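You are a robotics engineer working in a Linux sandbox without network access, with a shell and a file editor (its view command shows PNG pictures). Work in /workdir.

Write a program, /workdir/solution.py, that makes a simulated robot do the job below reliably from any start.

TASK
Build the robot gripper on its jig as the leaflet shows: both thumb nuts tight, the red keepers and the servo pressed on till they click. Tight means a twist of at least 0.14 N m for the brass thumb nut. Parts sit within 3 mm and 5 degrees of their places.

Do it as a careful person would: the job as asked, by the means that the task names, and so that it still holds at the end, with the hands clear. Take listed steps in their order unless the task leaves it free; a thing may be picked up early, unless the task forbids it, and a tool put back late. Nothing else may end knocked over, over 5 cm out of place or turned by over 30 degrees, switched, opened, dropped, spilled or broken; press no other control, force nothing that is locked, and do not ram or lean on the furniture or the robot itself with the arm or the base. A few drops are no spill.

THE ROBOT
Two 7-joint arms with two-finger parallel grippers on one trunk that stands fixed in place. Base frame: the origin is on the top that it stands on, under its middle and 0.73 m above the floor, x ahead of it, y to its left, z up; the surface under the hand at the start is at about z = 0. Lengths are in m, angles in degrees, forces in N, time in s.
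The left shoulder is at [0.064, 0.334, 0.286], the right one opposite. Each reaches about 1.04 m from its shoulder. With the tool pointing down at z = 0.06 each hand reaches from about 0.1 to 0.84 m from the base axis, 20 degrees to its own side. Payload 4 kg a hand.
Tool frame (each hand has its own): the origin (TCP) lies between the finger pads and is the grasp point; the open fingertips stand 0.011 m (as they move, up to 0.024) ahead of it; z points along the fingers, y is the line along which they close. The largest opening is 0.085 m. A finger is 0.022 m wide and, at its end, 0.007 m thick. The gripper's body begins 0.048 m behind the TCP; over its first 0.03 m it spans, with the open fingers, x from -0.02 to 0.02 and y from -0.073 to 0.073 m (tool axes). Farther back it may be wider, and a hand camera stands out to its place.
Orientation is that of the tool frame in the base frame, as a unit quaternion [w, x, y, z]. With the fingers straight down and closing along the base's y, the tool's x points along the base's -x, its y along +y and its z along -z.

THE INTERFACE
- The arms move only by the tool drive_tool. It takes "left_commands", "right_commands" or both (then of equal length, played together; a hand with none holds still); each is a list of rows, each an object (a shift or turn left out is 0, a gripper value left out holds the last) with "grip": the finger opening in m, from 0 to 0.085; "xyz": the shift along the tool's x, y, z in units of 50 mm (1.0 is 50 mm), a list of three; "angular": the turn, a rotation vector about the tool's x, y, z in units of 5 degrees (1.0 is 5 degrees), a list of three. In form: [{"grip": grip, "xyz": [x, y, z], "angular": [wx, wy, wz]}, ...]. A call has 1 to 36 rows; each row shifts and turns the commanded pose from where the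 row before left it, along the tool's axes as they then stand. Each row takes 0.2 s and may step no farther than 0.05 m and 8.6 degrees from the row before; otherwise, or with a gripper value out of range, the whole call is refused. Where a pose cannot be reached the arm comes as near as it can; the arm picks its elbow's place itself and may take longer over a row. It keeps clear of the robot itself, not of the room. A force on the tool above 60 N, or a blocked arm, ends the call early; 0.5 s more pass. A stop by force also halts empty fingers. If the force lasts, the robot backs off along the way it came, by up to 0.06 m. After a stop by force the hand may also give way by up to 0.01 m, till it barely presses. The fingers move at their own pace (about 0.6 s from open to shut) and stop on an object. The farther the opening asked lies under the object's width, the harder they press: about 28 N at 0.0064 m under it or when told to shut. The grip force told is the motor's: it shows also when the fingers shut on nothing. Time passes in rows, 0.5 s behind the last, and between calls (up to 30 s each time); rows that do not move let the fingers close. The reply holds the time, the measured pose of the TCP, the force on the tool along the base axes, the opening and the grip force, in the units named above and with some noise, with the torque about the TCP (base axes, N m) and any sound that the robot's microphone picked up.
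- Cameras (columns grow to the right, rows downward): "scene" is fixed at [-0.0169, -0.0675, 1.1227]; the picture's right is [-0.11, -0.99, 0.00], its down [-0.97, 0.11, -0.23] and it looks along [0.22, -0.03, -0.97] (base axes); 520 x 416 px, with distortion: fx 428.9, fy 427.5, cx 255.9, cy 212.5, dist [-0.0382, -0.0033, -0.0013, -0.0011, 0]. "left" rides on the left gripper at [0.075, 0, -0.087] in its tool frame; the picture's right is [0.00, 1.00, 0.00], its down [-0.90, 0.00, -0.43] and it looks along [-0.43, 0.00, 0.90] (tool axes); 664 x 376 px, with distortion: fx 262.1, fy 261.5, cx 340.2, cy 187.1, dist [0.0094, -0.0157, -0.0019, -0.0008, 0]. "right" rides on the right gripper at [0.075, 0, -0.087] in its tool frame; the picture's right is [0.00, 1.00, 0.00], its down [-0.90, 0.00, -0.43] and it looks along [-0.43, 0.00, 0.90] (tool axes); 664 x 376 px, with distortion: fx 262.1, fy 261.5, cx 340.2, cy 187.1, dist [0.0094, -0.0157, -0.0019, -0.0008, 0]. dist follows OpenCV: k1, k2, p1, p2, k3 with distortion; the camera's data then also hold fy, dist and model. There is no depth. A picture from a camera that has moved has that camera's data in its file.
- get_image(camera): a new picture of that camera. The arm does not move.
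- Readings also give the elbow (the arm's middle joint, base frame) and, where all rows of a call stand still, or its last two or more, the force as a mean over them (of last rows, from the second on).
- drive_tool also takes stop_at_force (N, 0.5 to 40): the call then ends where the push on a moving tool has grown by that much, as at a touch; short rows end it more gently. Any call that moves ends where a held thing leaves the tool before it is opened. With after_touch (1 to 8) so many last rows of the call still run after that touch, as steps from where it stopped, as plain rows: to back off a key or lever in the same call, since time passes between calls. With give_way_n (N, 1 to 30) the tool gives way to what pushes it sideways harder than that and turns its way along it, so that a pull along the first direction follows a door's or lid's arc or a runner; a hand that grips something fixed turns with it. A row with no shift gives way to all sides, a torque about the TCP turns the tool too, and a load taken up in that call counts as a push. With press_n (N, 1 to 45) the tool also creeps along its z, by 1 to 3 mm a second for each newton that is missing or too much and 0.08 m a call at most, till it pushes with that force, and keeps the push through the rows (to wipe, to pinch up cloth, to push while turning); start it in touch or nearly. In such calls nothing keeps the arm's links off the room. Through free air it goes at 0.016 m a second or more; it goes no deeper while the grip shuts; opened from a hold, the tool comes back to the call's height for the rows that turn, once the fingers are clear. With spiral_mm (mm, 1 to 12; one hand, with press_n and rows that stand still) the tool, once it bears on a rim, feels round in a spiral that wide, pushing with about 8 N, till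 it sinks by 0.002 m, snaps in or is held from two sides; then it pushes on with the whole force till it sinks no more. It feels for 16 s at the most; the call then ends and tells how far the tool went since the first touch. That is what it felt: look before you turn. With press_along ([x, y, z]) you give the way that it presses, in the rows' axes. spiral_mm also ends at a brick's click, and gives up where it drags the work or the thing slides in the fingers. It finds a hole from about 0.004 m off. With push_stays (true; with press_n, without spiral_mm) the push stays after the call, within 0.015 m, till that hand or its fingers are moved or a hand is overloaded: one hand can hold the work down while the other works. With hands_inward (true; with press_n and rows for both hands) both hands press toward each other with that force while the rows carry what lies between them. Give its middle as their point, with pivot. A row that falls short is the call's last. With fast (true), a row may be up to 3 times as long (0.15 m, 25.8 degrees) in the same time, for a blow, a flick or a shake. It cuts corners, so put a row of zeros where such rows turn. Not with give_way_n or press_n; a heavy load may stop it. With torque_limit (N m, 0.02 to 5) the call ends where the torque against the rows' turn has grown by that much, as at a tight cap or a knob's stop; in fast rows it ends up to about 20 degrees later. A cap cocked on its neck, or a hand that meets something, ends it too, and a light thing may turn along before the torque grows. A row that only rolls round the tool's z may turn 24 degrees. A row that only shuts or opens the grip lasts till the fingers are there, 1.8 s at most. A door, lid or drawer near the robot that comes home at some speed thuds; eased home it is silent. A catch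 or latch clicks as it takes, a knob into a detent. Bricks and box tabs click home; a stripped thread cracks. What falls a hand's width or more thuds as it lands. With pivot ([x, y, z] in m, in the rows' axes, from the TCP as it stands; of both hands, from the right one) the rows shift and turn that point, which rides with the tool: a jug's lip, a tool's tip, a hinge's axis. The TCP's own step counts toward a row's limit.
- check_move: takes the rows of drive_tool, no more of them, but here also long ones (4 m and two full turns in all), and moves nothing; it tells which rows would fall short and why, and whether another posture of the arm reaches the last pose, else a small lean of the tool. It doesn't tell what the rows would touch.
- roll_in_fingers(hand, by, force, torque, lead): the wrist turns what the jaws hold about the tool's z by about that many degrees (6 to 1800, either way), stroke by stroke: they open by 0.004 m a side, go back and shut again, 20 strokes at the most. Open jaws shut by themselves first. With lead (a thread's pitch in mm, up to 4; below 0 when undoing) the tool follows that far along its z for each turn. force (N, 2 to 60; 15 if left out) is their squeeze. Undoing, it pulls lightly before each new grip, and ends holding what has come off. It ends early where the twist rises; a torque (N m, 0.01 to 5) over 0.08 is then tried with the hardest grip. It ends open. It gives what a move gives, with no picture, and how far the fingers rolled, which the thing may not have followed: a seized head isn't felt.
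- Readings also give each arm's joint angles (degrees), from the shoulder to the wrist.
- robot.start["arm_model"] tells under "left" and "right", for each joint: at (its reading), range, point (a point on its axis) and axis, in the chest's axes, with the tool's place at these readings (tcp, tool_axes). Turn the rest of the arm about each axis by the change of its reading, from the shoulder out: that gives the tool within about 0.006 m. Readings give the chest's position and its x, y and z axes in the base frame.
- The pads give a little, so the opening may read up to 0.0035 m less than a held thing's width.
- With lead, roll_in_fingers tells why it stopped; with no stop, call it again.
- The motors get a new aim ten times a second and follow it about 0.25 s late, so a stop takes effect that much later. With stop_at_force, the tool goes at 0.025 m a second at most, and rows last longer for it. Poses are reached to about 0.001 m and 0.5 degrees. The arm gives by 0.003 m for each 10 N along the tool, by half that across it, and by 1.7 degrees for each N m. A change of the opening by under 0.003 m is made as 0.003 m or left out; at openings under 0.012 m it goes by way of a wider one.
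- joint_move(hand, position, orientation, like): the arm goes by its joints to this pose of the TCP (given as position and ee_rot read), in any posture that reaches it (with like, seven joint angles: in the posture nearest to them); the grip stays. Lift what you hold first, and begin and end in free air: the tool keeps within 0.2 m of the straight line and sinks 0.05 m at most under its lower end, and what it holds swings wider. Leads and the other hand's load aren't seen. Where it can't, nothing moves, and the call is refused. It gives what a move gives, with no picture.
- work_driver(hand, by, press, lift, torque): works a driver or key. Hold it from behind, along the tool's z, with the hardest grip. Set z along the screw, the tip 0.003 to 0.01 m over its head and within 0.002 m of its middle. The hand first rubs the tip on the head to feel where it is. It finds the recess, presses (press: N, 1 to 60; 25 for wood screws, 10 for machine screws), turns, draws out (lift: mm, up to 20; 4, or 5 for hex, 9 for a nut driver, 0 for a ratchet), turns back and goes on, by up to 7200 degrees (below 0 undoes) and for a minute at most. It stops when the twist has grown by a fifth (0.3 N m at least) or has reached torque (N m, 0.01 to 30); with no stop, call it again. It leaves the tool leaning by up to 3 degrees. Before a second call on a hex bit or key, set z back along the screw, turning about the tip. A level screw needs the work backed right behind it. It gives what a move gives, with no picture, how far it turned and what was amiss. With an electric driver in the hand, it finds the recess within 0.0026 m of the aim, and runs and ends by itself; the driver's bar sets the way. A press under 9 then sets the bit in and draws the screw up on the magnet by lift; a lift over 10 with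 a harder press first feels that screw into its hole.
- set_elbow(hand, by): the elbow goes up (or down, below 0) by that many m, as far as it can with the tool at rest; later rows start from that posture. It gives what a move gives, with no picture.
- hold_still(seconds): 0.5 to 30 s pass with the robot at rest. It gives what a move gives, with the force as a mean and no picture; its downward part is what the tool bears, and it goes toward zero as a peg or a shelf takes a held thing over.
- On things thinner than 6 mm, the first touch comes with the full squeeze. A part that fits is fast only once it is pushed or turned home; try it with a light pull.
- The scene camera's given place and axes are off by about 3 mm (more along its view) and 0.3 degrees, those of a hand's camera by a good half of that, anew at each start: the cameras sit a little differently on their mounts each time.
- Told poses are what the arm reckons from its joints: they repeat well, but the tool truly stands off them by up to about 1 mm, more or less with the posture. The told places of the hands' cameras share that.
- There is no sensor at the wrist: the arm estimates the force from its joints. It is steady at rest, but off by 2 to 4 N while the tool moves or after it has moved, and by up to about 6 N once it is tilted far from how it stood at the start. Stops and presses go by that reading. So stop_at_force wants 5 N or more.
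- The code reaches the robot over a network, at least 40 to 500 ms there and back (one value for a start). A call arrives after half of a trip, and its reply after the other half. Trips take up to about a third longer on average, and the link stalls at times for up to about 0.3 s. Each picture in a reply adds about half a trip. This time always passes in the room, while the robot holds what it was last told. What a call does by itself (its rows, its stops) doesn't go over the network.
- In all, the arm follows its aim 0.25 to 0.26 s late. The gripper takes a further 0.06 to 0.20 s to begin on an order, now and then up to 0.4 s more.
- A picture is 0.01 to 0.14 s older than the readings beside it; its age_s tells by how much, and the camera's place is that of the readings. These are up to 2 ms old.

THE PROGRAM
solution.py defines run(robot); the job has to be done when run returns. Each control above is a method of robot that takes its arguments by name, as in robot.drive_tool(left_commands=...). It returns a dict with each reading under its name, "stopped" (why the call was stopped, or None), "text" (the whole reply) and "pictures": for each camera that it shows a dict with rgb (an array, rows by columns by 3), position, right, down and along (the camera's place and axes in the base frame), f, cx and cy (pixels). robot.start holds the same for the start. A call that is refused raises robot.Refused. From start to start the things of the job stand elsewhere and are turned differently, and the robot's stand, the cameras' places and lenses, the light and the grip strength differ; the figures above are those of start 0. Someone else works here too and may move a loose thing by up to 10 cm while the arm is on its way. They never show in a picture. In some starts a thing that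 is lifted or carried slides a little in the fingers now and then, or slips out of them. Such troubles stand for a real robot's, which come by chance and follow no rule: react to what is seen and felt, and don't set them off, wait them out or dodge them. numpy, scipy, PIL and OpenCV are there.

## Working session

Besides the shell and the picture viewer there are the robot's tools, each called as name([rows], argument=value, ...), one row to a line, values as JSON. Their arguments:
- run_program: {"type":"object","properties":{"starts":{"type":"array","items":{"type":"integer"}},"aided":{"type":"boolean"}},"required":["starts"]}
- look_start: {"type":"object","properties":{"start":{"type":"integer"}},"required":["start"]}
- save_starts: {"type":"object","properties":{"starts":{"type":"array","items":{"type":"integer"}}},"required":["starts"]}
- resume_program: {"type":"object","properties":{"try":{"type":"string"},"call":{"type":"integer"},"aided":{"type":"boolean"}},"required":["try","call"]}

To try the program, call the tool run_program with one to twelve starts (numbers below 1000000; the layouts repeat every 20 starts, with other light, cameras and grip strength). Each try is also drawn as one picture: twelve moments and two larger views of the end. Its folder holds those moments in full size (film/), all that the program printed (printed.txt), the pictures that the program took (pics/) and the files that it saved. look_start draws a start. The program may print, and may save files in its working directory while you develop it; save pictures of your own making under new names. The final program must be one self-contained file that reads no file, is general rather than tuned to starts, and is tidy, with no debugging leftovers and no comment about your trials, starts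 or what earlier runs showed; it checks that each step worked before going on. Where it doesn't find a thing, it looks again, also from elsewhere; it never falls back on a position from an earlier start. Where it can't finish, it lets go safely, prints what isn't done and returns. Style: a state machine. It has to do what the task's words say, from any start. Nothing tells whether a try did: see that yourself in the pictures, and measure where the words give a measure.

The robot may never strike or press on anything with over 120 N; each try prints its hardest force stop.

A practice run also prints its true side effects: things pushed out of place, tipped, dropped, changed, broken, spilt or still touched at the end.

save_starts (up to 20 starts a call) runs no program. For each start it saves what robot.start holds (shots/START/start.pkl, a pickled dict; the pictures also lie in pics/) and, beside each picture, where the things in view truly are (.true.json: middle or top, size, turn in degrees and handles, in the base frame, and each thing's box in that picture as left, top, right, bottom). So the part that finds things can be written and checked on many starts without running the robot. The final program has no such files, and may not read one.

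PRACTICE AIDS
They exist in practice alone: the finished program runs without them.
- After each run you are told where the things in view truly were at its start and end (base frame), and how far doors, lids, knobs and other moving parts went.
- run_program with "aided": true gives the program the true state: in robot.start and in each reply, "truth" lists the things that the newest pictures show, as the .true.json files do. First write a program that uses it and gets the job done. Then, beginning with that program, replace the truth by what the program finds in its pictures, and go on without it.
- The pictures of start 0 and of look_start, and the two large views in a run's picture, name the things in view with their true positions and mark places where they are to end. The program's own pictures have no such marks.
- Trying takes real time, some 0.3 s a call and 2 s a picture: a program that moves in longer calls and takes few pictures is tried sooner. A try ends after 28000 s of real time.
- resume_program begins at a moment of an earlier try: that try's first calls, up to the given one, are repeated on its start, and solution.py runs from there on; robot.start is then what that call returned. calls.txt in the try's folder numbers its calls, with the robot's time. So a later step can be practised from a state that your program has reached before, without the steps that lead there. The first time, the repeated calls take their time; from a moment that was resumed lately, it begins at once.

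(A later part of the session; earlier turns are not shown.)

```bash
    s=source(); a=sys.argv[1:]
    if a==['final']: s=''.join(l for l in s.splitlines(True) if not l.rstrip().endswith('# DEV'))
    else:
        s+='\n'+open('/workdir/dev/trace.py').read()
        for f in a: s+='\n'+(f if '=' in f else open(f).read())+'\n'
    open('/workdir/solution.py','w').write(s)
E
cat > dev/trace.py <<'E'
import pickle, time, traceback
np.set_printoptions(suppress=True,precision=2,linewidth=200)
RESUME=None; LOGNAME='log.txt'; SAVE=True
class T_: n=0; clock=0; f=None; truth={}; t0=time.process_time()
TRUE={'palm plate':'white palm plate','blue-dot finger':'blue-dot gripper finger','yellow-dot finger':'yellow-dot gripper finger','wrist stub':'aluminium wrist stub','red keeper':'red pin keeper','cover plate':'white cover plate','thumb nut':'brass thumb nut','servo':'black servo'}
def fmt_(x):
    if isinstance(x,(float,np.floating)): return f'{x:.2f}'
    if isinstance(x,tuple): return '('+' '.join(map(fmt_,x))+')'
    return str(x)
def log(*a):
    if T_.f is None: T_.f=open(LOGNAME,'w')
    print(f'{T_.n} {T_.clock:.0f}s',*map(fmt_,a),file=T_.f,flush=True)
def true_of(part):
    L=[t for t in T_.truth if t['name']==TRUE.get(part.kind.name,part.kind.name)]
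    if not L or part.pose is None: return [(t['centre'],t['tilt']) for t in L]
    t=min(L,key=lambda t:np.linalg.norm(1000*np.array(t['centre'])-part.centre)); return 'true-est',np.round(1000*np.array(t['centre'])-part.centre,1),'tilt',t['tilt']
def log_part(p): log('part',p.kind.name,None if p.pose is None else (np.round(p.centre,1),'tilt',p.kind.tilt(p.pose)),'score',getattr(getattr(p,'fit',None),'score',None),true_of(p))
def log_plan(p): log('plan',p.part.kind.name,p.arm.side,'mount' if p.mounting else 'move','cost',p.cost,'w',p.width,p.opening,'hold',np.round(apply(p.hold,(0,0,fingertip(p.width))),1),p.hold[:3,2],'at',np.round(p.pick[:3,3]),'roll',round(p.arm.roll(p.pick)),'to',np.round((p.target@p.hold)[:3,3]),round(p.arm.roll(p.target@p.hold)))
def log_held(plan,fit,exp):
    R=plan.arm.tool[:3,:3]; c=fit.shape.centre
    log('held',fit.score,'d',R.T@(apply(fit.pose,c)-apply(exp,c)),'rot',R.T@turn_vector(fit.pose[:3,:3]@exp[:3,:3].T),'open',plan.arm.opening)
def checkpoint(m):
    P=m.place
    if SAVE: pickle.dump(dict(parts=[(p.pose,p.mounted,p.fixed) for p in P.parts],jig=P.jig.pose,leaflet=P.leaflet.pose,wall=P.wall.pose,plan=P.plan.__dict__,err=[a.camera_error for a in m.arms],start={k:v for k,v in m.arms[0].readings.items() if k!='pictures'}),open(f'ck{T_.n}.pkl','wb'))
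def restore(m,d):
    P=m.place
    for p,q in zip(P.parts,d['parts']): p.pose,p.mounted,p.fixed=q
    P.jig.pose=P.trays.pose=d['jig']; P.leaflet.pose=d['leaflet']; P.wall.pose=d['wall']; P.plan=TablePlan.__new__(TablePlan); P.plan.__dict__=d['plan']; m.surveys=1
    for a,e in zip(m.arms,d['err']): a.camera_error=e
class Rec_:
    def __init__(s,r):
        s.r=r; s.start=dict(r.start); s.Refused=r.Refused; s.f=open('calls.pkl','wb') if SAVE else None; s.put('start',{},r.start)
    def put(s,name,k,r):
        if not s.f: return
        if isinstance(r,dict): r={**r,'pictures':{c:{a:b for a,b in p.items() if a!='rgb'} for c,p in (r.get('pictures') or {}).items()}}
        pickle.dump((name,k,r),s.f); s.f.flush()
    def __getattr__(s,name):
        def call(**k):
            T_.n+=1
            try: r=getattr(s.r,name)(**k)
            except s.Refused as e: s.put(name,k,str(e)); log('REFUSED',name,str(e)); raise
            s.put(name,k,r); T_.clock=r.get('clock',T_.clock)
            if name=='get_image': T_.truth=r.get('truth') or []
            ex={a:b for a,b in r.items() if a[:5] not in('left_','chest') and a[:6]!='right_' and a not in('text','truth','pictures','clock','every row is in reach') and b is not None}
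            if ex and name!='get_image': log('  !',name,str(ex)[:400])
            return r
        return call
def run(robot):
    r=Rec_(robot)
    try:
        if RESUME:
            d=pickle.load(open(RESUME,'rb')); r.start={**d['start'],**r.start}; m=Assembler(r); restore(m,d); T_.n=int(RESUME.split('ck')[-1][:-4])
            sv=m.survey
            def survey(): m.survey=sv; return m.choose
            m.survey=survey
        else: m=Assembler(r)
        T_.m=m; m.run()
    except Exception: log(traceback.format_exc()); raise
    finally: log('END cpu',time.process_time()-T_.t0)
E
cat > dev/plan_test.py <<'E'
from det import *
from types import SimpleNamespace as NS
exec(open('/workdir/dev/trace.py').read()); T_.f=sys.stdout; SAVE=False
W=Workplace(SH)
for st in map(int,sys.argv[1:]):
    start=pickle.load(open(f'/workdir/shots/{st}/start.pkl','rb')); m=Assembler.__new__(Assembler); rd=dict(start)
    m.arms=[Arm(NS(start=start),s,rd) for s in('left','right')]; m.place=world(st,W,False); m.planner=Planner(W,m.arms); t=time.time(); o=f'{st}:'
    for p in W.parts:
        for i in range(8):
            pl=m.plan_for(p)
            if pl is None: o+=f' [NO PLAN {p.kind.name} {np.round(p.centre)} t{p.kind.tilt(p.pose):.0f}]'; p.pose=W.jig.pose@p.seat; p.mounted=True; break
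            if not pl.mounting: o+=f' (mv {pl.part.kind.name[:8]} t{pl.part.kind.tilt(pl.part.pose):.0f}>{pl.part.kind.tilt(pl.target):.0f} c{pl.cost:.0f})'
            else: o+=f' {pl.arm.side[0]}{pl.cost:.0f}'
            q=pl.part; q.pose=q.kind.righted(pl.target); tool=pl.target@pl.hold; rd[pl.arm.side+'_position']=tool[:3,3]/1000; rd[pl.arm.side+'_ee_rot']=np.roll(Rotation.from_matrix(tool[:3,:3]).as_quat(),1)
            if pl.mounting: p.mounted=True; break
            if q.kind.tilt(q.pose)<40: q.pose=turned(q.pose,turn_between(q.pose[:3,2],Z),q.centre); q.pose=shifted(q.pose,-q.cloud[:,2].min()*Z)
    print(o,f'{time.time()-t:.0f}s',flush=True)
E
timeout 500 python3 dev/plan_test.py 0 1 2>&1 | tail -20
```

```text
models 1.2194573879241943
0: (mv yellow g t0>0 c2) (mv thumb nu t0>0 c1) r3 (mv thumb nu t0>0 c1) r4 l3 r2 (mv orange l t74>90 c28) (mv orange l t90>18 c13) r1 r5 l5 l2 r2 (mv red keep t0>0 c2) r1 r2 l0 l1 (mv servo t7>0 c4) r2 13s
1: (mv blue-dot t3>0 c2) (mv palm pla t17>0 c4) l4 (mv thumb nu t0>0 c1) l2 (mv wrist st t0>0 c1) l2 l6 l4 l4 r12 r2 r11 (mv red keep t83>27 c13) r2 r1 r1 l1 r2 13s
```

```bash
cd /workdir; ls; ls src dev; wc -l src/* dev/*
```

```text
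dev
pics
runs
shots
solution.py
src
start0
view
dev:
both.sh
build.py
det.py
det2.py
det3.py
ed.py
env.py
mont.py
plan_test.py
sf1.py
sf2.py
shapefit.py
tr.py
trace.py
v.py
xarm.py
xlib.py

src:
a_geometry.py
b_shapes.py
c0_gripper.py
c1_parts.py
c2_kinds.py
d_vision.py
e_search.py
f_arm.py
g_workplace.py
h_planner.py
i_machine.py
    99 src/a_geometry.py
   196 src/b_shapes.py
    55 src/c0_gripper.py
   141 src/c1_parts.py
    92 src/c2_kinds.py
   262 src/d_vision.py
   170 src/e_search.py
   137 src/f_arm.py
   149 src/g_workplace.py
   218 src/h_planner.py
   277 src/i_machine.py
     1 dev/both.sh
     9 dev/build.py
    31 dev/det.py
    23 dev/det2.py
    16 dev/det3.py
     6 dev/ed.py
    34 dev/env.py
    13 dev/mont.py
    17 dev/plan_test.py
     9 dev/sf1.py
    15 dev/sf2.py
    86 dev/shapefit.py
    11 dev/tr.py
    59 dev/trace.py
    31 dev/v.py
    72 dev/xarm.py
    63 dev/xlib.py
  2292 total
```

```bash
cd /workdir; cat src/a_geometry.py src/b_shapes.py src/c0_gripper.py
```

```text
"""Builds the robot gripper on its jig, step by step as the leaflet shows.

Lengths are in mm and angles in degrees; a pose is a 4 x 4 matrix in the base frame.
"""
import collections
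import copy
import functools
import itertools

import cv2
import numpy as np
from scipy import ndimage
from scipy.optimize import least_squares
from scipy.spatial import cKDTree
from scipy.spatial.transform import Rotation

X, Y, Z = np.eye(3)


# ---------------------------------------------------------------- geometry

def unit(v):
    v = np.asarray(v, float)
    return v / np.maximum(np.linalg.norm(v, axis=-1, keepdims=True), 1e-9)


def turn(axis, degrees):
    return cv2.Rodrigues(unit(axis) * np.radians(degrees))[0]


def turn_vector(rot):
    return np.degrees(Rotation.from_matrix(rot).as_rotvec())


def turn_between(a, b):
    """The shortest rotation that takes direction a to direction b."""
    return turn(np.cross(a, b), angle(a, b))


def lying(up):
    """A rotation that makes this direction point upward."""
    return turn(X, 180) if up[2] < -0.999 else turn_between(up, Z)


def angle(a, b):
    return float(np.degrees(np.arccos(np.clip(unit(a) @ unit(b), -1, 1))))


def bearing(v):
    return float(np.degrees(np.arctan2(v[1], v[0])))


def wrap(degrees):
    return (degrees + 180) % 360 - 180


def pose(position=(0, 0, 0), rot=None):
    result = np.eye(4)
    result[:3, 3] = position
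    if rot is not None:
        result[:3, :3] = rot
    return result


def flat_pose(x, y, z, yaw):
    return pose((x, y, z), turn(Z, yaw))


def inverse(frame):
    return pose(-frame[:3, :3].T @ frame[:3, 3], frame[:3, :3].T)


def apply(frame, points):
    return np.asarray(points, float) @ frame[:3, :3].T + frame[:3, 3]


def shifted(frame, by):
    return pose(frame[:3, 3] + by, frame[:3, :3])


def turned(frame, rot, about):
    return pose(about + rot @ (frame[:3, 3] - about), rot @ frame[:3, :3])


def gap(a, b, point=(0, 0, 0)):
    """How far apart two poses put a point, and by what angle they differ."""
    return (float(np.linalg.norm(apply(a, point) - apply(b, point))),
            float(np.linalg.norm(turn_vector(a[:3, :3].T @ b[:3, :3]))))


def blend(a, b, share):
    vector = turn_vector(a[:3, :3].T @ b[:3, :3])
    return pose(a[:3, 3] + share * (b[:3, 3] - a[:3, 3]),
                a[:3, :3] @ turn(vector, share * np.linalg.norm(vector)))


def tool_down(yaw):
    """Fingers straight down, with the hand camera looking toward that bearing."""
    return turn(Z, yaw) @ np.diag([-1.0, 1.0, -1.0])


# ---------------------------------------------------------------- solid models

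def arc(x, y, radius, first, last, count):
    angles = np.radians(np.linspace(first, last, count))
    return [(x + radius * np.cos(a), y + radius * np.sin(a)) for a in angles]


def circle(x, y, radius):
    count = 16 if radius < 5 else 32
    return arc(x, y, radius, 0, 360 - 360 / count, count)


def rectangle(x0, x1, y0, y1):
    return [(x0, y0), (x1, y0), (x1, y1), (x0, y1)]


def stadium(x0, x1, radius):
    return arc(x1, 0, radius, -90, 90, 11) + arc(x0, 0, radius, 90, 270, 11)


def mirrored(outline):
    return [(x, -y) for x, y in reversed(outline)]


def symmetric(half):
    return mirrored(half) + list(half)


def thinned(points, spacing):
    return points[np.unique(np.round(points / spacing), axis=0, return_index=True)[1]]


def ray_span(origins, rays, low, high):
    """Where rays enter and leave a box, as distances from their origins."""
    rays = np.where(np.abs(rays) < 1e-9, 1e-9, rays)
    a, b = (low - origins) / rays, (high - origins) / rays
    return np.maximum(np.minimum(a, b).max(-1), 0), np.maximum(a, b).min(-1)


class Solid:
    """An outline drawn up from z0 to z1. Its top may be shrunk; with z0 == z1 it is paint."""
    CELLS = 4

    def __init__(self, outline, z0, z1, tint, holes=(), shrink=1.0, frame=None, line=False):
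        self.rings = [self.wound(outline, 1)] + [self.wound(hole, -1) for hole in holes]
        self.z0, self.z1, self.tint, self.shrink, self.line = z0, z1, tint, shrink, line
        self.frame = np.eye(4) if frame is None else frame
        self.middle = self.rings[0].mean(0)
        self.corner = self.rings[0].min(0) - 1
        size = np.ceil((self.rings[0].max(0) + 1 - self.corner) * self.CELLS).astype(int)
        self.mask = np.zeros(size[::-1], np.uint8)
        cells = [np.round((ring - self.corner) * self.CELLS).astype(np.int32) for ring in self.rings]
        cv2.fillPoly(self.mask, cells, 1)

    @staticmethod
    def wound(outline, sense):
        ring = np.array(outline, float)
        return ring if cv2.contourArea(ring.astype(np.float32), True) * sense > 0 else ring[::-1]

    def moved(self, frame):
        other = copy.copy(self)
        other.frame = frame @ self.frame
        return other

    def contains(self, points):
        local = apply(inverse(self.frame), points)
        inside = (local[:, 2] > self.z0) & (local[:, 2] < self.z1)
        local = local[inside]
        scale = 1 + (self.shrink - 1) * (local[:, 2:] - self.z0) / max(self.z1 - self.z0, 1e-9)
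        inside[inside] = self.covers(self.middle + (local[:, :2] - self.middle) / scale)
        return inside

    def covers(self, xy):
        cell = np.round((xy - self.corner) * self.CELLS).astype(int)
        cell = np.clip(cell, 0, np.array(self.mask.shape[::-1]) - 1)
        return self.mask[cell[:, 1], cell[:, 0]] > 0

    def walls(self, ring):
        low = np.column_stack([ring, np.full(len(ring), self.z0)])
        high = np.column_stack([self.middle + (ring - self.middle) * self.shrink,
                                np.full(len(ring), self.z1 + 1e-3)])
        return low, high, unit(np.cross(np.roll(low, -1, 0) - low, high - low))

    def edges(self):
        """Each edge as its two ends and the normals of the two faces that meet there."""
        found = []
        for ring in self.rings:
            low, high, side = self.walls(ring)
            for i in range(len(ring)):
                j = (i + 1) % len(ring)
                found.append((high[i], high[j], Z, side[i]))
                if self.z1 > self.z0:
                    found.append((low[j], low[i], -Z, side[i]))
                    if np.cross(side[i - 1], side[i])[2] > 0:
                        found.append((low[i], high[i], side[i - 1], side[i]))
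        found = np.array(found) @ self.frame[:3, :3].T
        found[:, :2] += self.frame[:3, 3]
        return found

    def surface(self, spacing):
        """Points spread evenly over the faces, with their normals."""
        first, last = self.rings[0].min(0), self.rings[0].max(0)
        grid = np.mgrid[first[0] + spacing / 2:last[0]:spacing, first[1] + spacing / 2:last[1]:spacing]
        grid = grid.reshape(2, -1).T
        grid = grid[self.covers(grid)]
        top = self.middle + (grid - self.middle) * self.shrink
        points = [np.insert(top, 2, self.z1, 1), np.insert(grid, 2, self.z0, 1)]
        normals = [np.tile(Z, (len(grid), 1)), np.tile(-Z, (len(grid), 1))]
        low, high, side = self.walls(self.rings[0])
        lengths = np.linalg.norm(np.roll(low, -1, 0) - low, axis=1)
        place = np.interp(np.arange(spacing / 2, lengths.sum(), spacing),
                          np.append(0, lengths.cumsum()), np.arange(len(low) + 1))
        i, share = place.astype(int) % len(low), (place % 1)[:, None]
        layers = max(1, round((self.z1 - self.z0) / spacing))
        for rise in (np.arange(layers) + 0.5) / layers:
            level = low + rise * (high - low)
            points.append(level[i] * (1 - share) + level[(i + 1) % len(low)] * share)
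            normals.append(side[i])
        return apply(self.frame, np.vstack(points)), np.vstack(normals) @ self.frame[:3, :3].T


class Shape:
    """A union of solids, sampled along its edges and over its faces."""

    def __init__(self, solids, cell=0.5, spacing=1.5):
        self.solids, self.cell, self.spacing = solids, cell, spacing
        self.edges = np.vstack([solid.edges() for solid in solids])
        self.corners = self.edges[:, 0]
        self.low, self.high = self.corners.min(0), self.corners.max(0)
        self.centre = (self.low + self.high) / 2
        self.radius = np.linalg.norm(self.corners - self.centre, axis=1).max()
        self.fill_voxels()
        self.sample_edges()
        self.sample_faces()

    def fill_voxels(self):
        self.origin = self.low - self.cell
        self.voxels = np.zeros(np.ceil((self.high - self.low) / self.cell).astype(int) + 3, bool)
        for solid in self.solids:
            ends = (solid.edges()[:, 0] - self.origin) / self.cell
            block = tuple(slice(int(a), int(b) + 1) for a, b in zip(ends.min(0), ends.max(0)))
            cells = np.mgrid[block]
            points = self.origin + (cells.reshape(3, -1).T + 0.5) * self.cell
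            self.voxels[block] |= solid.contains(points).reshape(cells.shape[1:])

    def sample_edges(self):
        owner = np.concatenate([[i] * len(solid.edges()) for i, solid in enumerate(self.solids)])
        spans = self.edges[:, 1] - self.edges[:, 0]
        lengths = np.linalg.norm(spans, axis=1)
        counts = np.ceil(lengths / self.spacing).astype(int)
        edge = np.repeat(np.arange(len(counts)), counts)
        share = np.concatenate([(np.arange(n) + 0.5) / max(n, 1) for n in counts])
        points = self.edges[edge, 0] + share[:, None] * spans[edge]
        first, second = self.edges[edge, 2], self.edges[edge, 3]
        paint = np.array([solid.z0 == solid.z1 for solid in self.solids])[owner[edge]]
        buried = self.contains(points + 0.4 * unit(first + second))
        flush = self.contains(points + 0.4 * second - 0.2 * first)
        joint = self.contains(points + 0.2 * first - 0.5 * second) & (np.sum(first * second, 1) < 0.3)
        keep = np.flatnonzero(paint | ~(buried | flush | joint))
        keep = np.random.default_rng(0).permutation(keep)
        self.edge, self.share = edge[keep], share[keep]
        self.points, self.first, self.second = points[keep], first[keep], second[keep]
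        self.steps = spans[self.edge] / counts[self.edge, None]
        self.paint = paint[keep]
        self.sharp = np.sum(self.first * self.second, 1) < 0.8
        self.line = np.array([solid.line for solid in self.solids])[owner[self.edge]]
        self.tint = np.array([TINTS.index(solid.tint) for solid in self.solids])[owner[self.edge]]

    def sample_faces(self):
        faces = [(*solid.surface(self.spacing), solid.tint) for solid in self.solids if solid.z1 > solid.z0]
        points, normals = np.vstack([face[0] for face in faces]), np.vstack([face[1] for face in faces])
        tints = np.concatenate([[TINTS.index(tint)] * len(spots) for spots, _, tint in faces]).astype(int)
        for solid in self.solids:
            if solid.z1 == solid.z0 and not solid.line:
                local = apply(inverse(solid.frame), points)
                tints[solid.covers(local[:, :2]) & (np.abs(local[:, 2] - solid.z1) < 0.01)] = TINTS.index(solid.tint)
        keep = np.random.default_rng(0).permutation(np.flatnonzero(~self.contains(points + 0.3 * normals)))
        self.face_points, self.face_normals, self.face_tint = points[keep], normals[keep], tints[keep]
        self.cloud = np.vstack([thinned(self.face_points, 3.5), thinned(self.points[self.sharp & ~self.paint], 1.5)])

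    def contains(self, points):
        return np.any([solid.contains(points) for solid in self.solids], axis=0)

    def hides(self, points, eye):
        """Which points this shape hides from the eye (all in the shape's own frame)."""
        rays = unit(eye - points)
        enter, leave = ray_span(points, rays, self.low, self.high)
        hidden = enter < leave
        if hidden.any():
            way = enter[hidden, None] + (leave - enter)[hidden, None] * np.linspace(0.04, 1, 24)
            probes = points[hidden, None] + way[..., None] * rays[hidden, None]
            cells = ((probes - self.origin) / self.cell).astype(int)
            hidden[hidden] = self.voxels[cells[..., 0], cells[..., 1], cells[..., 2]].any(1)
        return hidden


# ---------------------------------------------------------------- the robot's hand

TINTS = ("green", "red", "orange", "yellow", "brass", "blue", "white", "bright", "black", "grey", "metal")
CAMERA_PLACE = np.array([75.0, 0.0, -87.0])
WIDEST = 85.0
FINGER_BOXES = 9


def fingertip(opening):
    """How far the fingertips stand ahead of the TCP: they swing on links as the jaws close."""
    return float(np.sqrt(57.5 ** 2 - (opening / 2 - 5.5) ** 2) - 33)


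def gripper_boxes(opening, closing_to=None):
    """The hand as boxes in the tool frame; with `closing_to`, the fingers sweep to that opening."""
    outer = opening / 2
    inner = outer if closing_to is None else closing_to / 2
    tip = fingertip(2 * inner)
    finger = [((-11, inner, tip - 7), (11, outer + 7, tip)),
              ((-11.5, inner, tip - 38), (11.5, outer + 12.5, tip - 6)),
              ((-15, inner - 3, tip - 56), (15, outer + 32, tip - 36)),
              ((-20, inner - 5, -98), (20, 63 + outer / 4, tip - 50))]
    boxes = []
    for low, high in finger:
        boxes += [(low, high), ((low[0], -high[1], low[2]), (high[0], -low[1], high[2]))]
    boxes += [((-20, -40, -98), (20, 40, -48)), ((-40, -40, -330), (40, 40, -98)),
              ((38, -16, -125), (101, 16, -79)), ((-58, -18, -119), (-28, 18, -79)),
              ((30, -48, -166), (82, 48, -139))]
    return np.array(boxes, float)


def box_corners(boxes):
    return np.where(np.array(list(itertools.product((0, 1), repeat=3))), boxes[:, 1:], boxes[:, :1])


def padded(boxes, margin):
    """The hand's boxes with a margin round them, a wider one behind the fingers."""
    margins = np.full((len(boxes), 1, 3), float(margin))
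    margins[6:] += 3
    margins[:4, :, 2] *= 0.75
    return boxes + margins * [[-1], [1]]


def headroom(tool, boxes, cloud):
    """How far the boxes can go on along the tool's z before they meet the cloud or the table."""
    room = apply(tool, box_corners(boxes))[..., 2].min() / max(-tool[2, 2], 0.05)
    x, y, z = apply(inverse(tool), cloud).T
    low, high = boxes[:, 0].min(0), boxes[:, 1].max(0)
    near = (x > low[0]) & (x < high[0]) & (y > low[1]) & (y < high[1]) & (z > low[2])
    x, y, z = x[near], y[near], z[near]
    for low, high in boxes:
        room = min(room, z[(x > low[0]) & (x < high[0]) & (y > low[1]) & (y < high[1])].min(initial=1e9) - high[2])
    return room
```

```bash
cd /workdir; cat src/c1_parts.py src/c2_kinds.py
```

```text
# ---------------------------------------------------------------- the kit
# The jig's frame lies in the middle of its top, with x toward the fingers and y toward the yellow dot.

PIN, BORE = 2.95, 3.25
CRANK, CRANK_YAW = 48.0, 55.0
PIN_SPAN, FINGER_YAW = 28.86, 14.04
PALM_X, FINGER_X, FINGER_Y = -10.0, 39.53, 55.32
STUDS = ((-60, 0), (-14, 0))
PALM_HOLES = ((-36, 19), (38, -20))
FINGER_HOLES = ((14.43, 0), (60.05, 2.35))


def bores(places, radius=BORE):
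    return [circle(x, y, radius) for x, y in places]


def pins(places, z0, z1, chamfer):
    return [solid for x, y in places for solid in (
        Solid(circle(x, y, PIN), z0, z1 - chamfer, "grey"),
        Solid(circle(x, y, PIN), z1 - chamfer, z1, "grey", shrink=0.68))]


def sided(outline, side):
    """An outline of the blue side (-1), mirrored for the yellow side (+1)."""
    return mirrored(outline) if side > 0 else list(outline)


def finger_seat(side):
    return flat_pose(FINGER_X, side * FINGER_Y, 0, -side * FINGER_YAW)


def jig_solids():
    finger_line = arc(39.8, -55.4, 10.65, 104.5, 284.5, 11) + [
        (70.8, -58.6), (97.6, -49.4), (133.6, -34.6), (133.6, -24.5), (92.7, -24.5), (93.2, -28.4), (65.4, -38.1)]
    palm_line = symmetric([(-83.65, 19.15), (-54.5, 29.65), (36.6, 29.65), (63.5, 12.9)])
    solids = [Solid(rectangle(-144, 144, -77, 77), -8, 0, "grey"), Solid(palm_line, 0, 0, "grey", line=True),
              Solid(rectangle(-132.2, -116.5, -7.7, 7.7), 0, 5.2, "grey")]
    places = [(x + PALM_X, y) for x, y in PALM_HOLES]
    for side, tint in ((-1, "blue"), (1, "yellow")):
        solids += [Solid(sided(finger_line, side), 0, 0, "grey", line=True),
                   Solid(circle(104.05, side * 60.2, 5.3), 0, 0, tint)]
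        places += [apply(finger_seat(side), (x, y, 0))[:2] for x, y in sided(FINGER_HOLES, side)]
    return solids + pins(places, 0, 7.9, 2.6)


def tray_solids():
    """The two trays that are screwed down beside the jig."""
    return [Solid(rectangle(x - 140, x + 140, -83, 173), -8, -4, "grey") for x in (-320, 320)]


def rest_solids():
    """The raised rests on the trays, one for each part."""
    def at(x, y, outline):
        return np.add(outline, (x, y))

    gear = arc(0, 0, 11.5, 23, 337, 15) + arc(48, 0, 4.5, -90, 90, 5)
    rests = [at(-265, -40, symmetric([(-70, 16.5), (-44, 26), (45, 26), (70, 11)])),
             [(-335, 40), (-274, 40), (-254, 30), (-229, 30), (-195, 45), (-195, 59), (-229, 81), (-255, 81),
              (-274, 64), (-335, 64)],
             rectangle(-280, -208, 118, 138),
             [(-404, -73), (-390, -73), (-388, -6), (-383, -4), (-391, 28), (-395, 28), (-402, -5)],
             [(-397, 62), (-383, 62), (-385, 130), (-392, 163), (-396, 163), (-404, 131), (-399, 129)],
             at(216, 45, gear), at(216, -45, gear), circle(215, 125, 7), circle(275, 125, 7),
             rectangle(367, 383, 77, 101), rectangle(367, 383, 108, 113),
             at(345, 0, stadium(-24, 24, 4.2)), at(345, -50, stadium(-24, 24, 4.2)),
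             at(425, 0, stadium(-14.5, 14.5, 5.5)), at(425, -50, stadium(-14.5, 14.5, 5.5))]
    return [Solid(rest, -4, 4, "grey") for rest in rests]


def leaflet_solids():
    """A board on a stand; its frame lies in the middle of its front edge, with x toward its back."""
    return [Solid([(0, 0), (193, 0), (150, 265), (0, 6)], -210, 210, "white", frame=pose(rot=turn(X, 90)))]


def palm_solids():
    plate = symmetric([(-72, 18), (-44, 28), (46, 28), (72, 12)])
    return ([Solid(plate, 0, 12, "white", bores(PALM_HOLES)), Solid(circle(65.5, 0, 4.55), 12, 21.4, "white")]
            + pins(STUDS, 12, 42, 1.6) + pins(((22, 16), (22, -16), (50, 9), (50, -9)), 12, 26.5, 2))


def finger_solids(side, tint):
    def along_pad(outline):
        return sided([turn(Z, -FINGER_YAW)[:2, :2] @ point for point in outline], side)

    body = arc(0, 0, 9.05, 90, 270, 11) + [(29.5, -9.05), (59.3, -6.5), (95.55, -1.2), (97.4, 6.15),
                                           (60.25, 15.45), (60.45, 11.9), (28.2, 9.05)]
    return [Solid(sided(body, side), 0, 12, "white", bores(sided(FINGER_HOLES, side))),
            Solid(sided(circle(45.7, 0.8, 3.55), side), 12, 12, tint),
            Solid(along_pad(rectangle(62.15, 93, 23.4, 29.6)), 12, 24, "white"),
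            Solid(along_pad(rectangle(62.7, 92, 29.6, 33.6)), 1, 23, "orange"),
            *pins(((0, 0), (PIN_SPAN, 0)), 12, 29.2, 1.4)]


def gear_solids(teeth, first, tint, hub):
    def polar(radius, degrees):
        return arc(0, 0, radius, degrees, degrees, 1)

    last = first + 22.5 * (teeth - 1)
    outline = arc(CRANK, 0, 6.5, -90, 90, 11) + arc(0, 0, 13.5, 28.8, first - 7.5, 14)[:-1]
    for middle in np.linspace(first, last, teeth):
        outline += (polar(13.5, middle - 7.5) + polar(17.8, middle - 2.2)
                    + polar(17.8, middle + 2.2) + polar(13.5, middle + 7.5))
    outline += arc(0, 0, 13.5, last + 7.5, 331.2, 14)[1:]
    solids = [Solid(outline, 0, 9, tint, bores(((0, 0), (CRANK, 0))))]
    return solids + [Solid(circle(0, 0, 5), 9, 16, tint, bores([(0, 0)]))] * hub


def bar_solids(span, radius, tint):
    return [Solid(stadium(-span / 2, span / 2, radius), 0, 9, tint, bores(((-span / 2, 0), (span / 2, 0))))]


def stub_solids():
    corners = ((-5.5, 9.5, 0), (-75.3, 9.5, 90), (-75.3, -9.5, 180), (-5.5, -9.5, 270))
    bar = [point for x, y, first in corners for point in arc(x, y, 2.5, first, first + 90, 4)]
    return [Solid(bar, 0, 9.8, "metal", bores(STUDS, 3.35)),
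            Solid(circle(0, 0, 11), -125, -75, "metal", frame=pose((0, 0, 4.9), turn(Y, 90))),
            Solid(circle(-83, 0, 2.8), 15.4, 16.25, "black"), Solid(circle(-92, 0, 2.8), 15.4, 16.25, "black")]


def cover_solids():
    plate = [(-72, -14), (-10, -14), (10, -24), (36, -24), (72, -8), (72, 8), (36, 30.8), (10, 30.8),
             (-10, 14), (-72, 14)]
    holes = bores(STUDS + ((22, -16), (50, 9), (50, -9)), 3.45) + [circle(22, 16, 6.3)]
    pocket = ((9.05, 11.8, -14.5, 26.5), (32.2, 34.95, -14.5, 26.5), (11.8, 32.2, 26.5, 29.25),
              (11.8, 17.2, -17.25, -14.5), (26.8, 32.2, -17.25, -14.5))
    return [Solid(plate, 0, 10, "white", holes)] + [Solid(rectangle(*wall), 10, 16.4, "white") for wall in pocket]


def nut_solids():
    return [Solid(circle(0, 0, 10.1), 3.2, 14, "brass", bores([(0, 0)], 3.6)),
            Solid(circle(0, 0, 7), 0, 3.2, "brass", bores([(0, 0)], 3.6))]


def servo_solids():
    body = rectangle(-20, 20, -10, 10)
    return [Solid(body, 0, 17, "black"), Solid(body, 17, 28, "blue"), Solid(body, 28, 36, "black"),
            Solid(rectangle(-13.35, 13.35, -5.9, 5.9), 36, 36, "white"),
            Solid(rectangle(-26.5, 26.5, -9, 9), 7.8, 10.2, "black"),
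            Solid(circle(10, 0, 2.65), -3.4, 0, "brass"), Solid(rectangle(-23.1, -20, -4, 4), 28, 33, "metal")]


class Kind:
    """A sort of part: its shape, the marks that give it away, and how it may lie and be held.

    A mark is the colour of a patch and its radius.
    A grip is a point, the line along which the jaws close there, and a cost. A likeness is a turn
    that leaves the shape as it is. `entry` is how far above its seat the part first meets a pin.
    """

    def __init__(self, name, solids, marks, grips, entry, likenesses=(), fixing="set"):
        self.name, self.shape, self.grips, self.entry, self.fixing = name, Shape(solids), grips, entry, fixing
        self.marks = {TINTS.index(tint): radius for tint, radius in marks.items()}
        self.round = fixing == "screw"
        self.likenesses = [np.eye(4)] + [turned(np.eye(4), rot, self.shape.centre) for rot in likenesses]
        self.ups = [Z, Y] if len(likenesses) == 3 else [Z, Y, -Z] if self.round else [Z, Y, -Y, -Z]
        self.lean = bearing((self.shape.high - self.shape.low)[::-1]) / 2

    def righted(self, frame):
        """Of the poses that look like this one, the most upright."""
        return max((frame @ likeness for likeness in self.likenesses[:2]), key=lambda other: round(other[2, 2], 3))

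    def tilt(self, frame):
        return angle(self.righted(frame)[:3, 2], Z)


def across(y, z, places, yaw=90, cost=0.0):
    """Grips along a part; the farther from the first place, the dearer."""
    return [(np.array([x, y, z], float), turn(Z, yaw) @ X, cost + abs(x - places[0]) / 8) for x in places]


def flatwise(y, z, places):
    """Grips on the top and the underside, for a part that lies on its side."""
    return [(point, Z, cost) for point, _, cost in across(y, z, places, cost=6)]


def leaflet_steps():
    """The parts in the order of the leaflet, each with its seat in the jig's frame."""
    flips = [turn(axis, 180) for axis in (X, Y, Z)]
    palm = Kind("palm plate", palm_solids(), {"bright": 78, "white": 78}, across(0, 6, (0, -15, 15, -30, 30)), 8)
    link = Kind("orange link", bar_solids(CRANK, 6.25, "orange"), {"orange": 32},
                across(0, 4.5, (0, -7, 7, -14, 14, -21, 21, -28, 28)) + across(0, 4.5, [0], 0, 6)
                + flatwise(0, 4.5, (0, -15, 15)), 17.5, flips)
    keeper = Kind("red keeper", bar_solids(PIN_SPAN, 7.5, "red"), {"red": 25},
                  across(0, 4.5, (0, -6, 6, -12, 12, -18, 18)) + across(0, 4.5, [0], 0, 6)
                  + flatwise(0, 4.5, (0, -12, 12)), 8.5, flips, "press")
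    stub = Kind("wrist stub", stub_solids(), {"white": 45, "metal": 64}, across(0, 4.9, (-48, -37, -60, -25, -104)), 30)
    cover = Kind("cover plate", cover_solids(), {"bright": 78, "white": 78},
                 across(0, 5, (-24, -37, -50)) + across(3.4, 5, [23], cost=2), 20.5)
    nut = Kind("thumb nut", nut_solids(), {"brass": 15},
               [across(0, 8.5, [0], yaw)[0] for yaw in range(0, 180, 15)] + flatwise(0, 7, [0]),
               10.5, [turn(Z, yaw) for yaw in range(15, 360, 15)], "screw")
    servo = Kind("servo", servo_solids(), {"black": 32, "blue": 20, "white": 15},
                 across(0, 26, (0, -8, 8)) + across(0, 25, [0], 0, 6) + flatwise(0, 18, [-6]), 10, fixing="press")
    fingers, gears = {}, {}
    for side, tint, teeth, first in ((-1, "blue", 6, 88.85), (1, "yellow", 5, 170)):
        grips = (across(-1.3 * side, 6, [43], 90 - 5 * side) + across(0, 6, [17], cost=3)
                 + across(0, 21, [PIN_SPAN / 2], 0, 8) + flatwise(-1.3 * side, 6, [47]))
        fingers[side] = Kind(f"{tint}-dot finger", finger_solids(side, tint), {"bright": 56, "white": 56}, grips, 8)
        gears[side] = Kind(f"{tint} gear arm", gear_solids(teeth, first, tint, side > 0), {tint: 40},
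                           across(0, 4.5, (27, 33, 40, 48)), 17.5)
    return ([(palm, flat_pose(PALM_X, 0, 0, 0))]
            + [(fingers[side], finger_seat(side)) for side in (-1, 1)]
            + [(link, flat_pose(PALM_X + 50, 9 * side, 12, side * CRANK_YAW) @ pose((CRANK / 2, 0, 0)))
               for side in (-1, 1)]
            + [(gears[side], flat_pose(PALM_X + 22, 16 * side, 12, side * CRANK_YAW)) for side in (-1, 1)]
            + [(stub, flat_pose(PALM_X, 0, 12, 0))]
            + [(keeper, finger_seat(side) @ pose((PIN_SPAN / 2, 0, 21))) for side in (-1, 1)]
            + [(cover, flat_pose(PALM_X, 0, 21.8, 0))]
            + [(nut, flat_pose(PALM_X + x, y, 31.8, 0)) for x, y in STUDS]
            + [(servo, flat_pose(PALM_X + 22, 6, 31.8, 90))])


class Body:
    """A thing in the room, with its pose where that is known."""

    def __init__(self, shape, frame=None):
        self.shape, self.pose = shape, frame

    @property
    def cloud(self):
        return apply(self.pose, self.shape.cloud)

    @property
    def centre(self):
        return apply(self.pose, self.shape.centre)


class Part(Body):
    def __init__(self, kind, seat):
        super().__init__(kind.shape)
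        self.kind, self.seat, self.mounted, self.fixed = kind, seat, False, False
```

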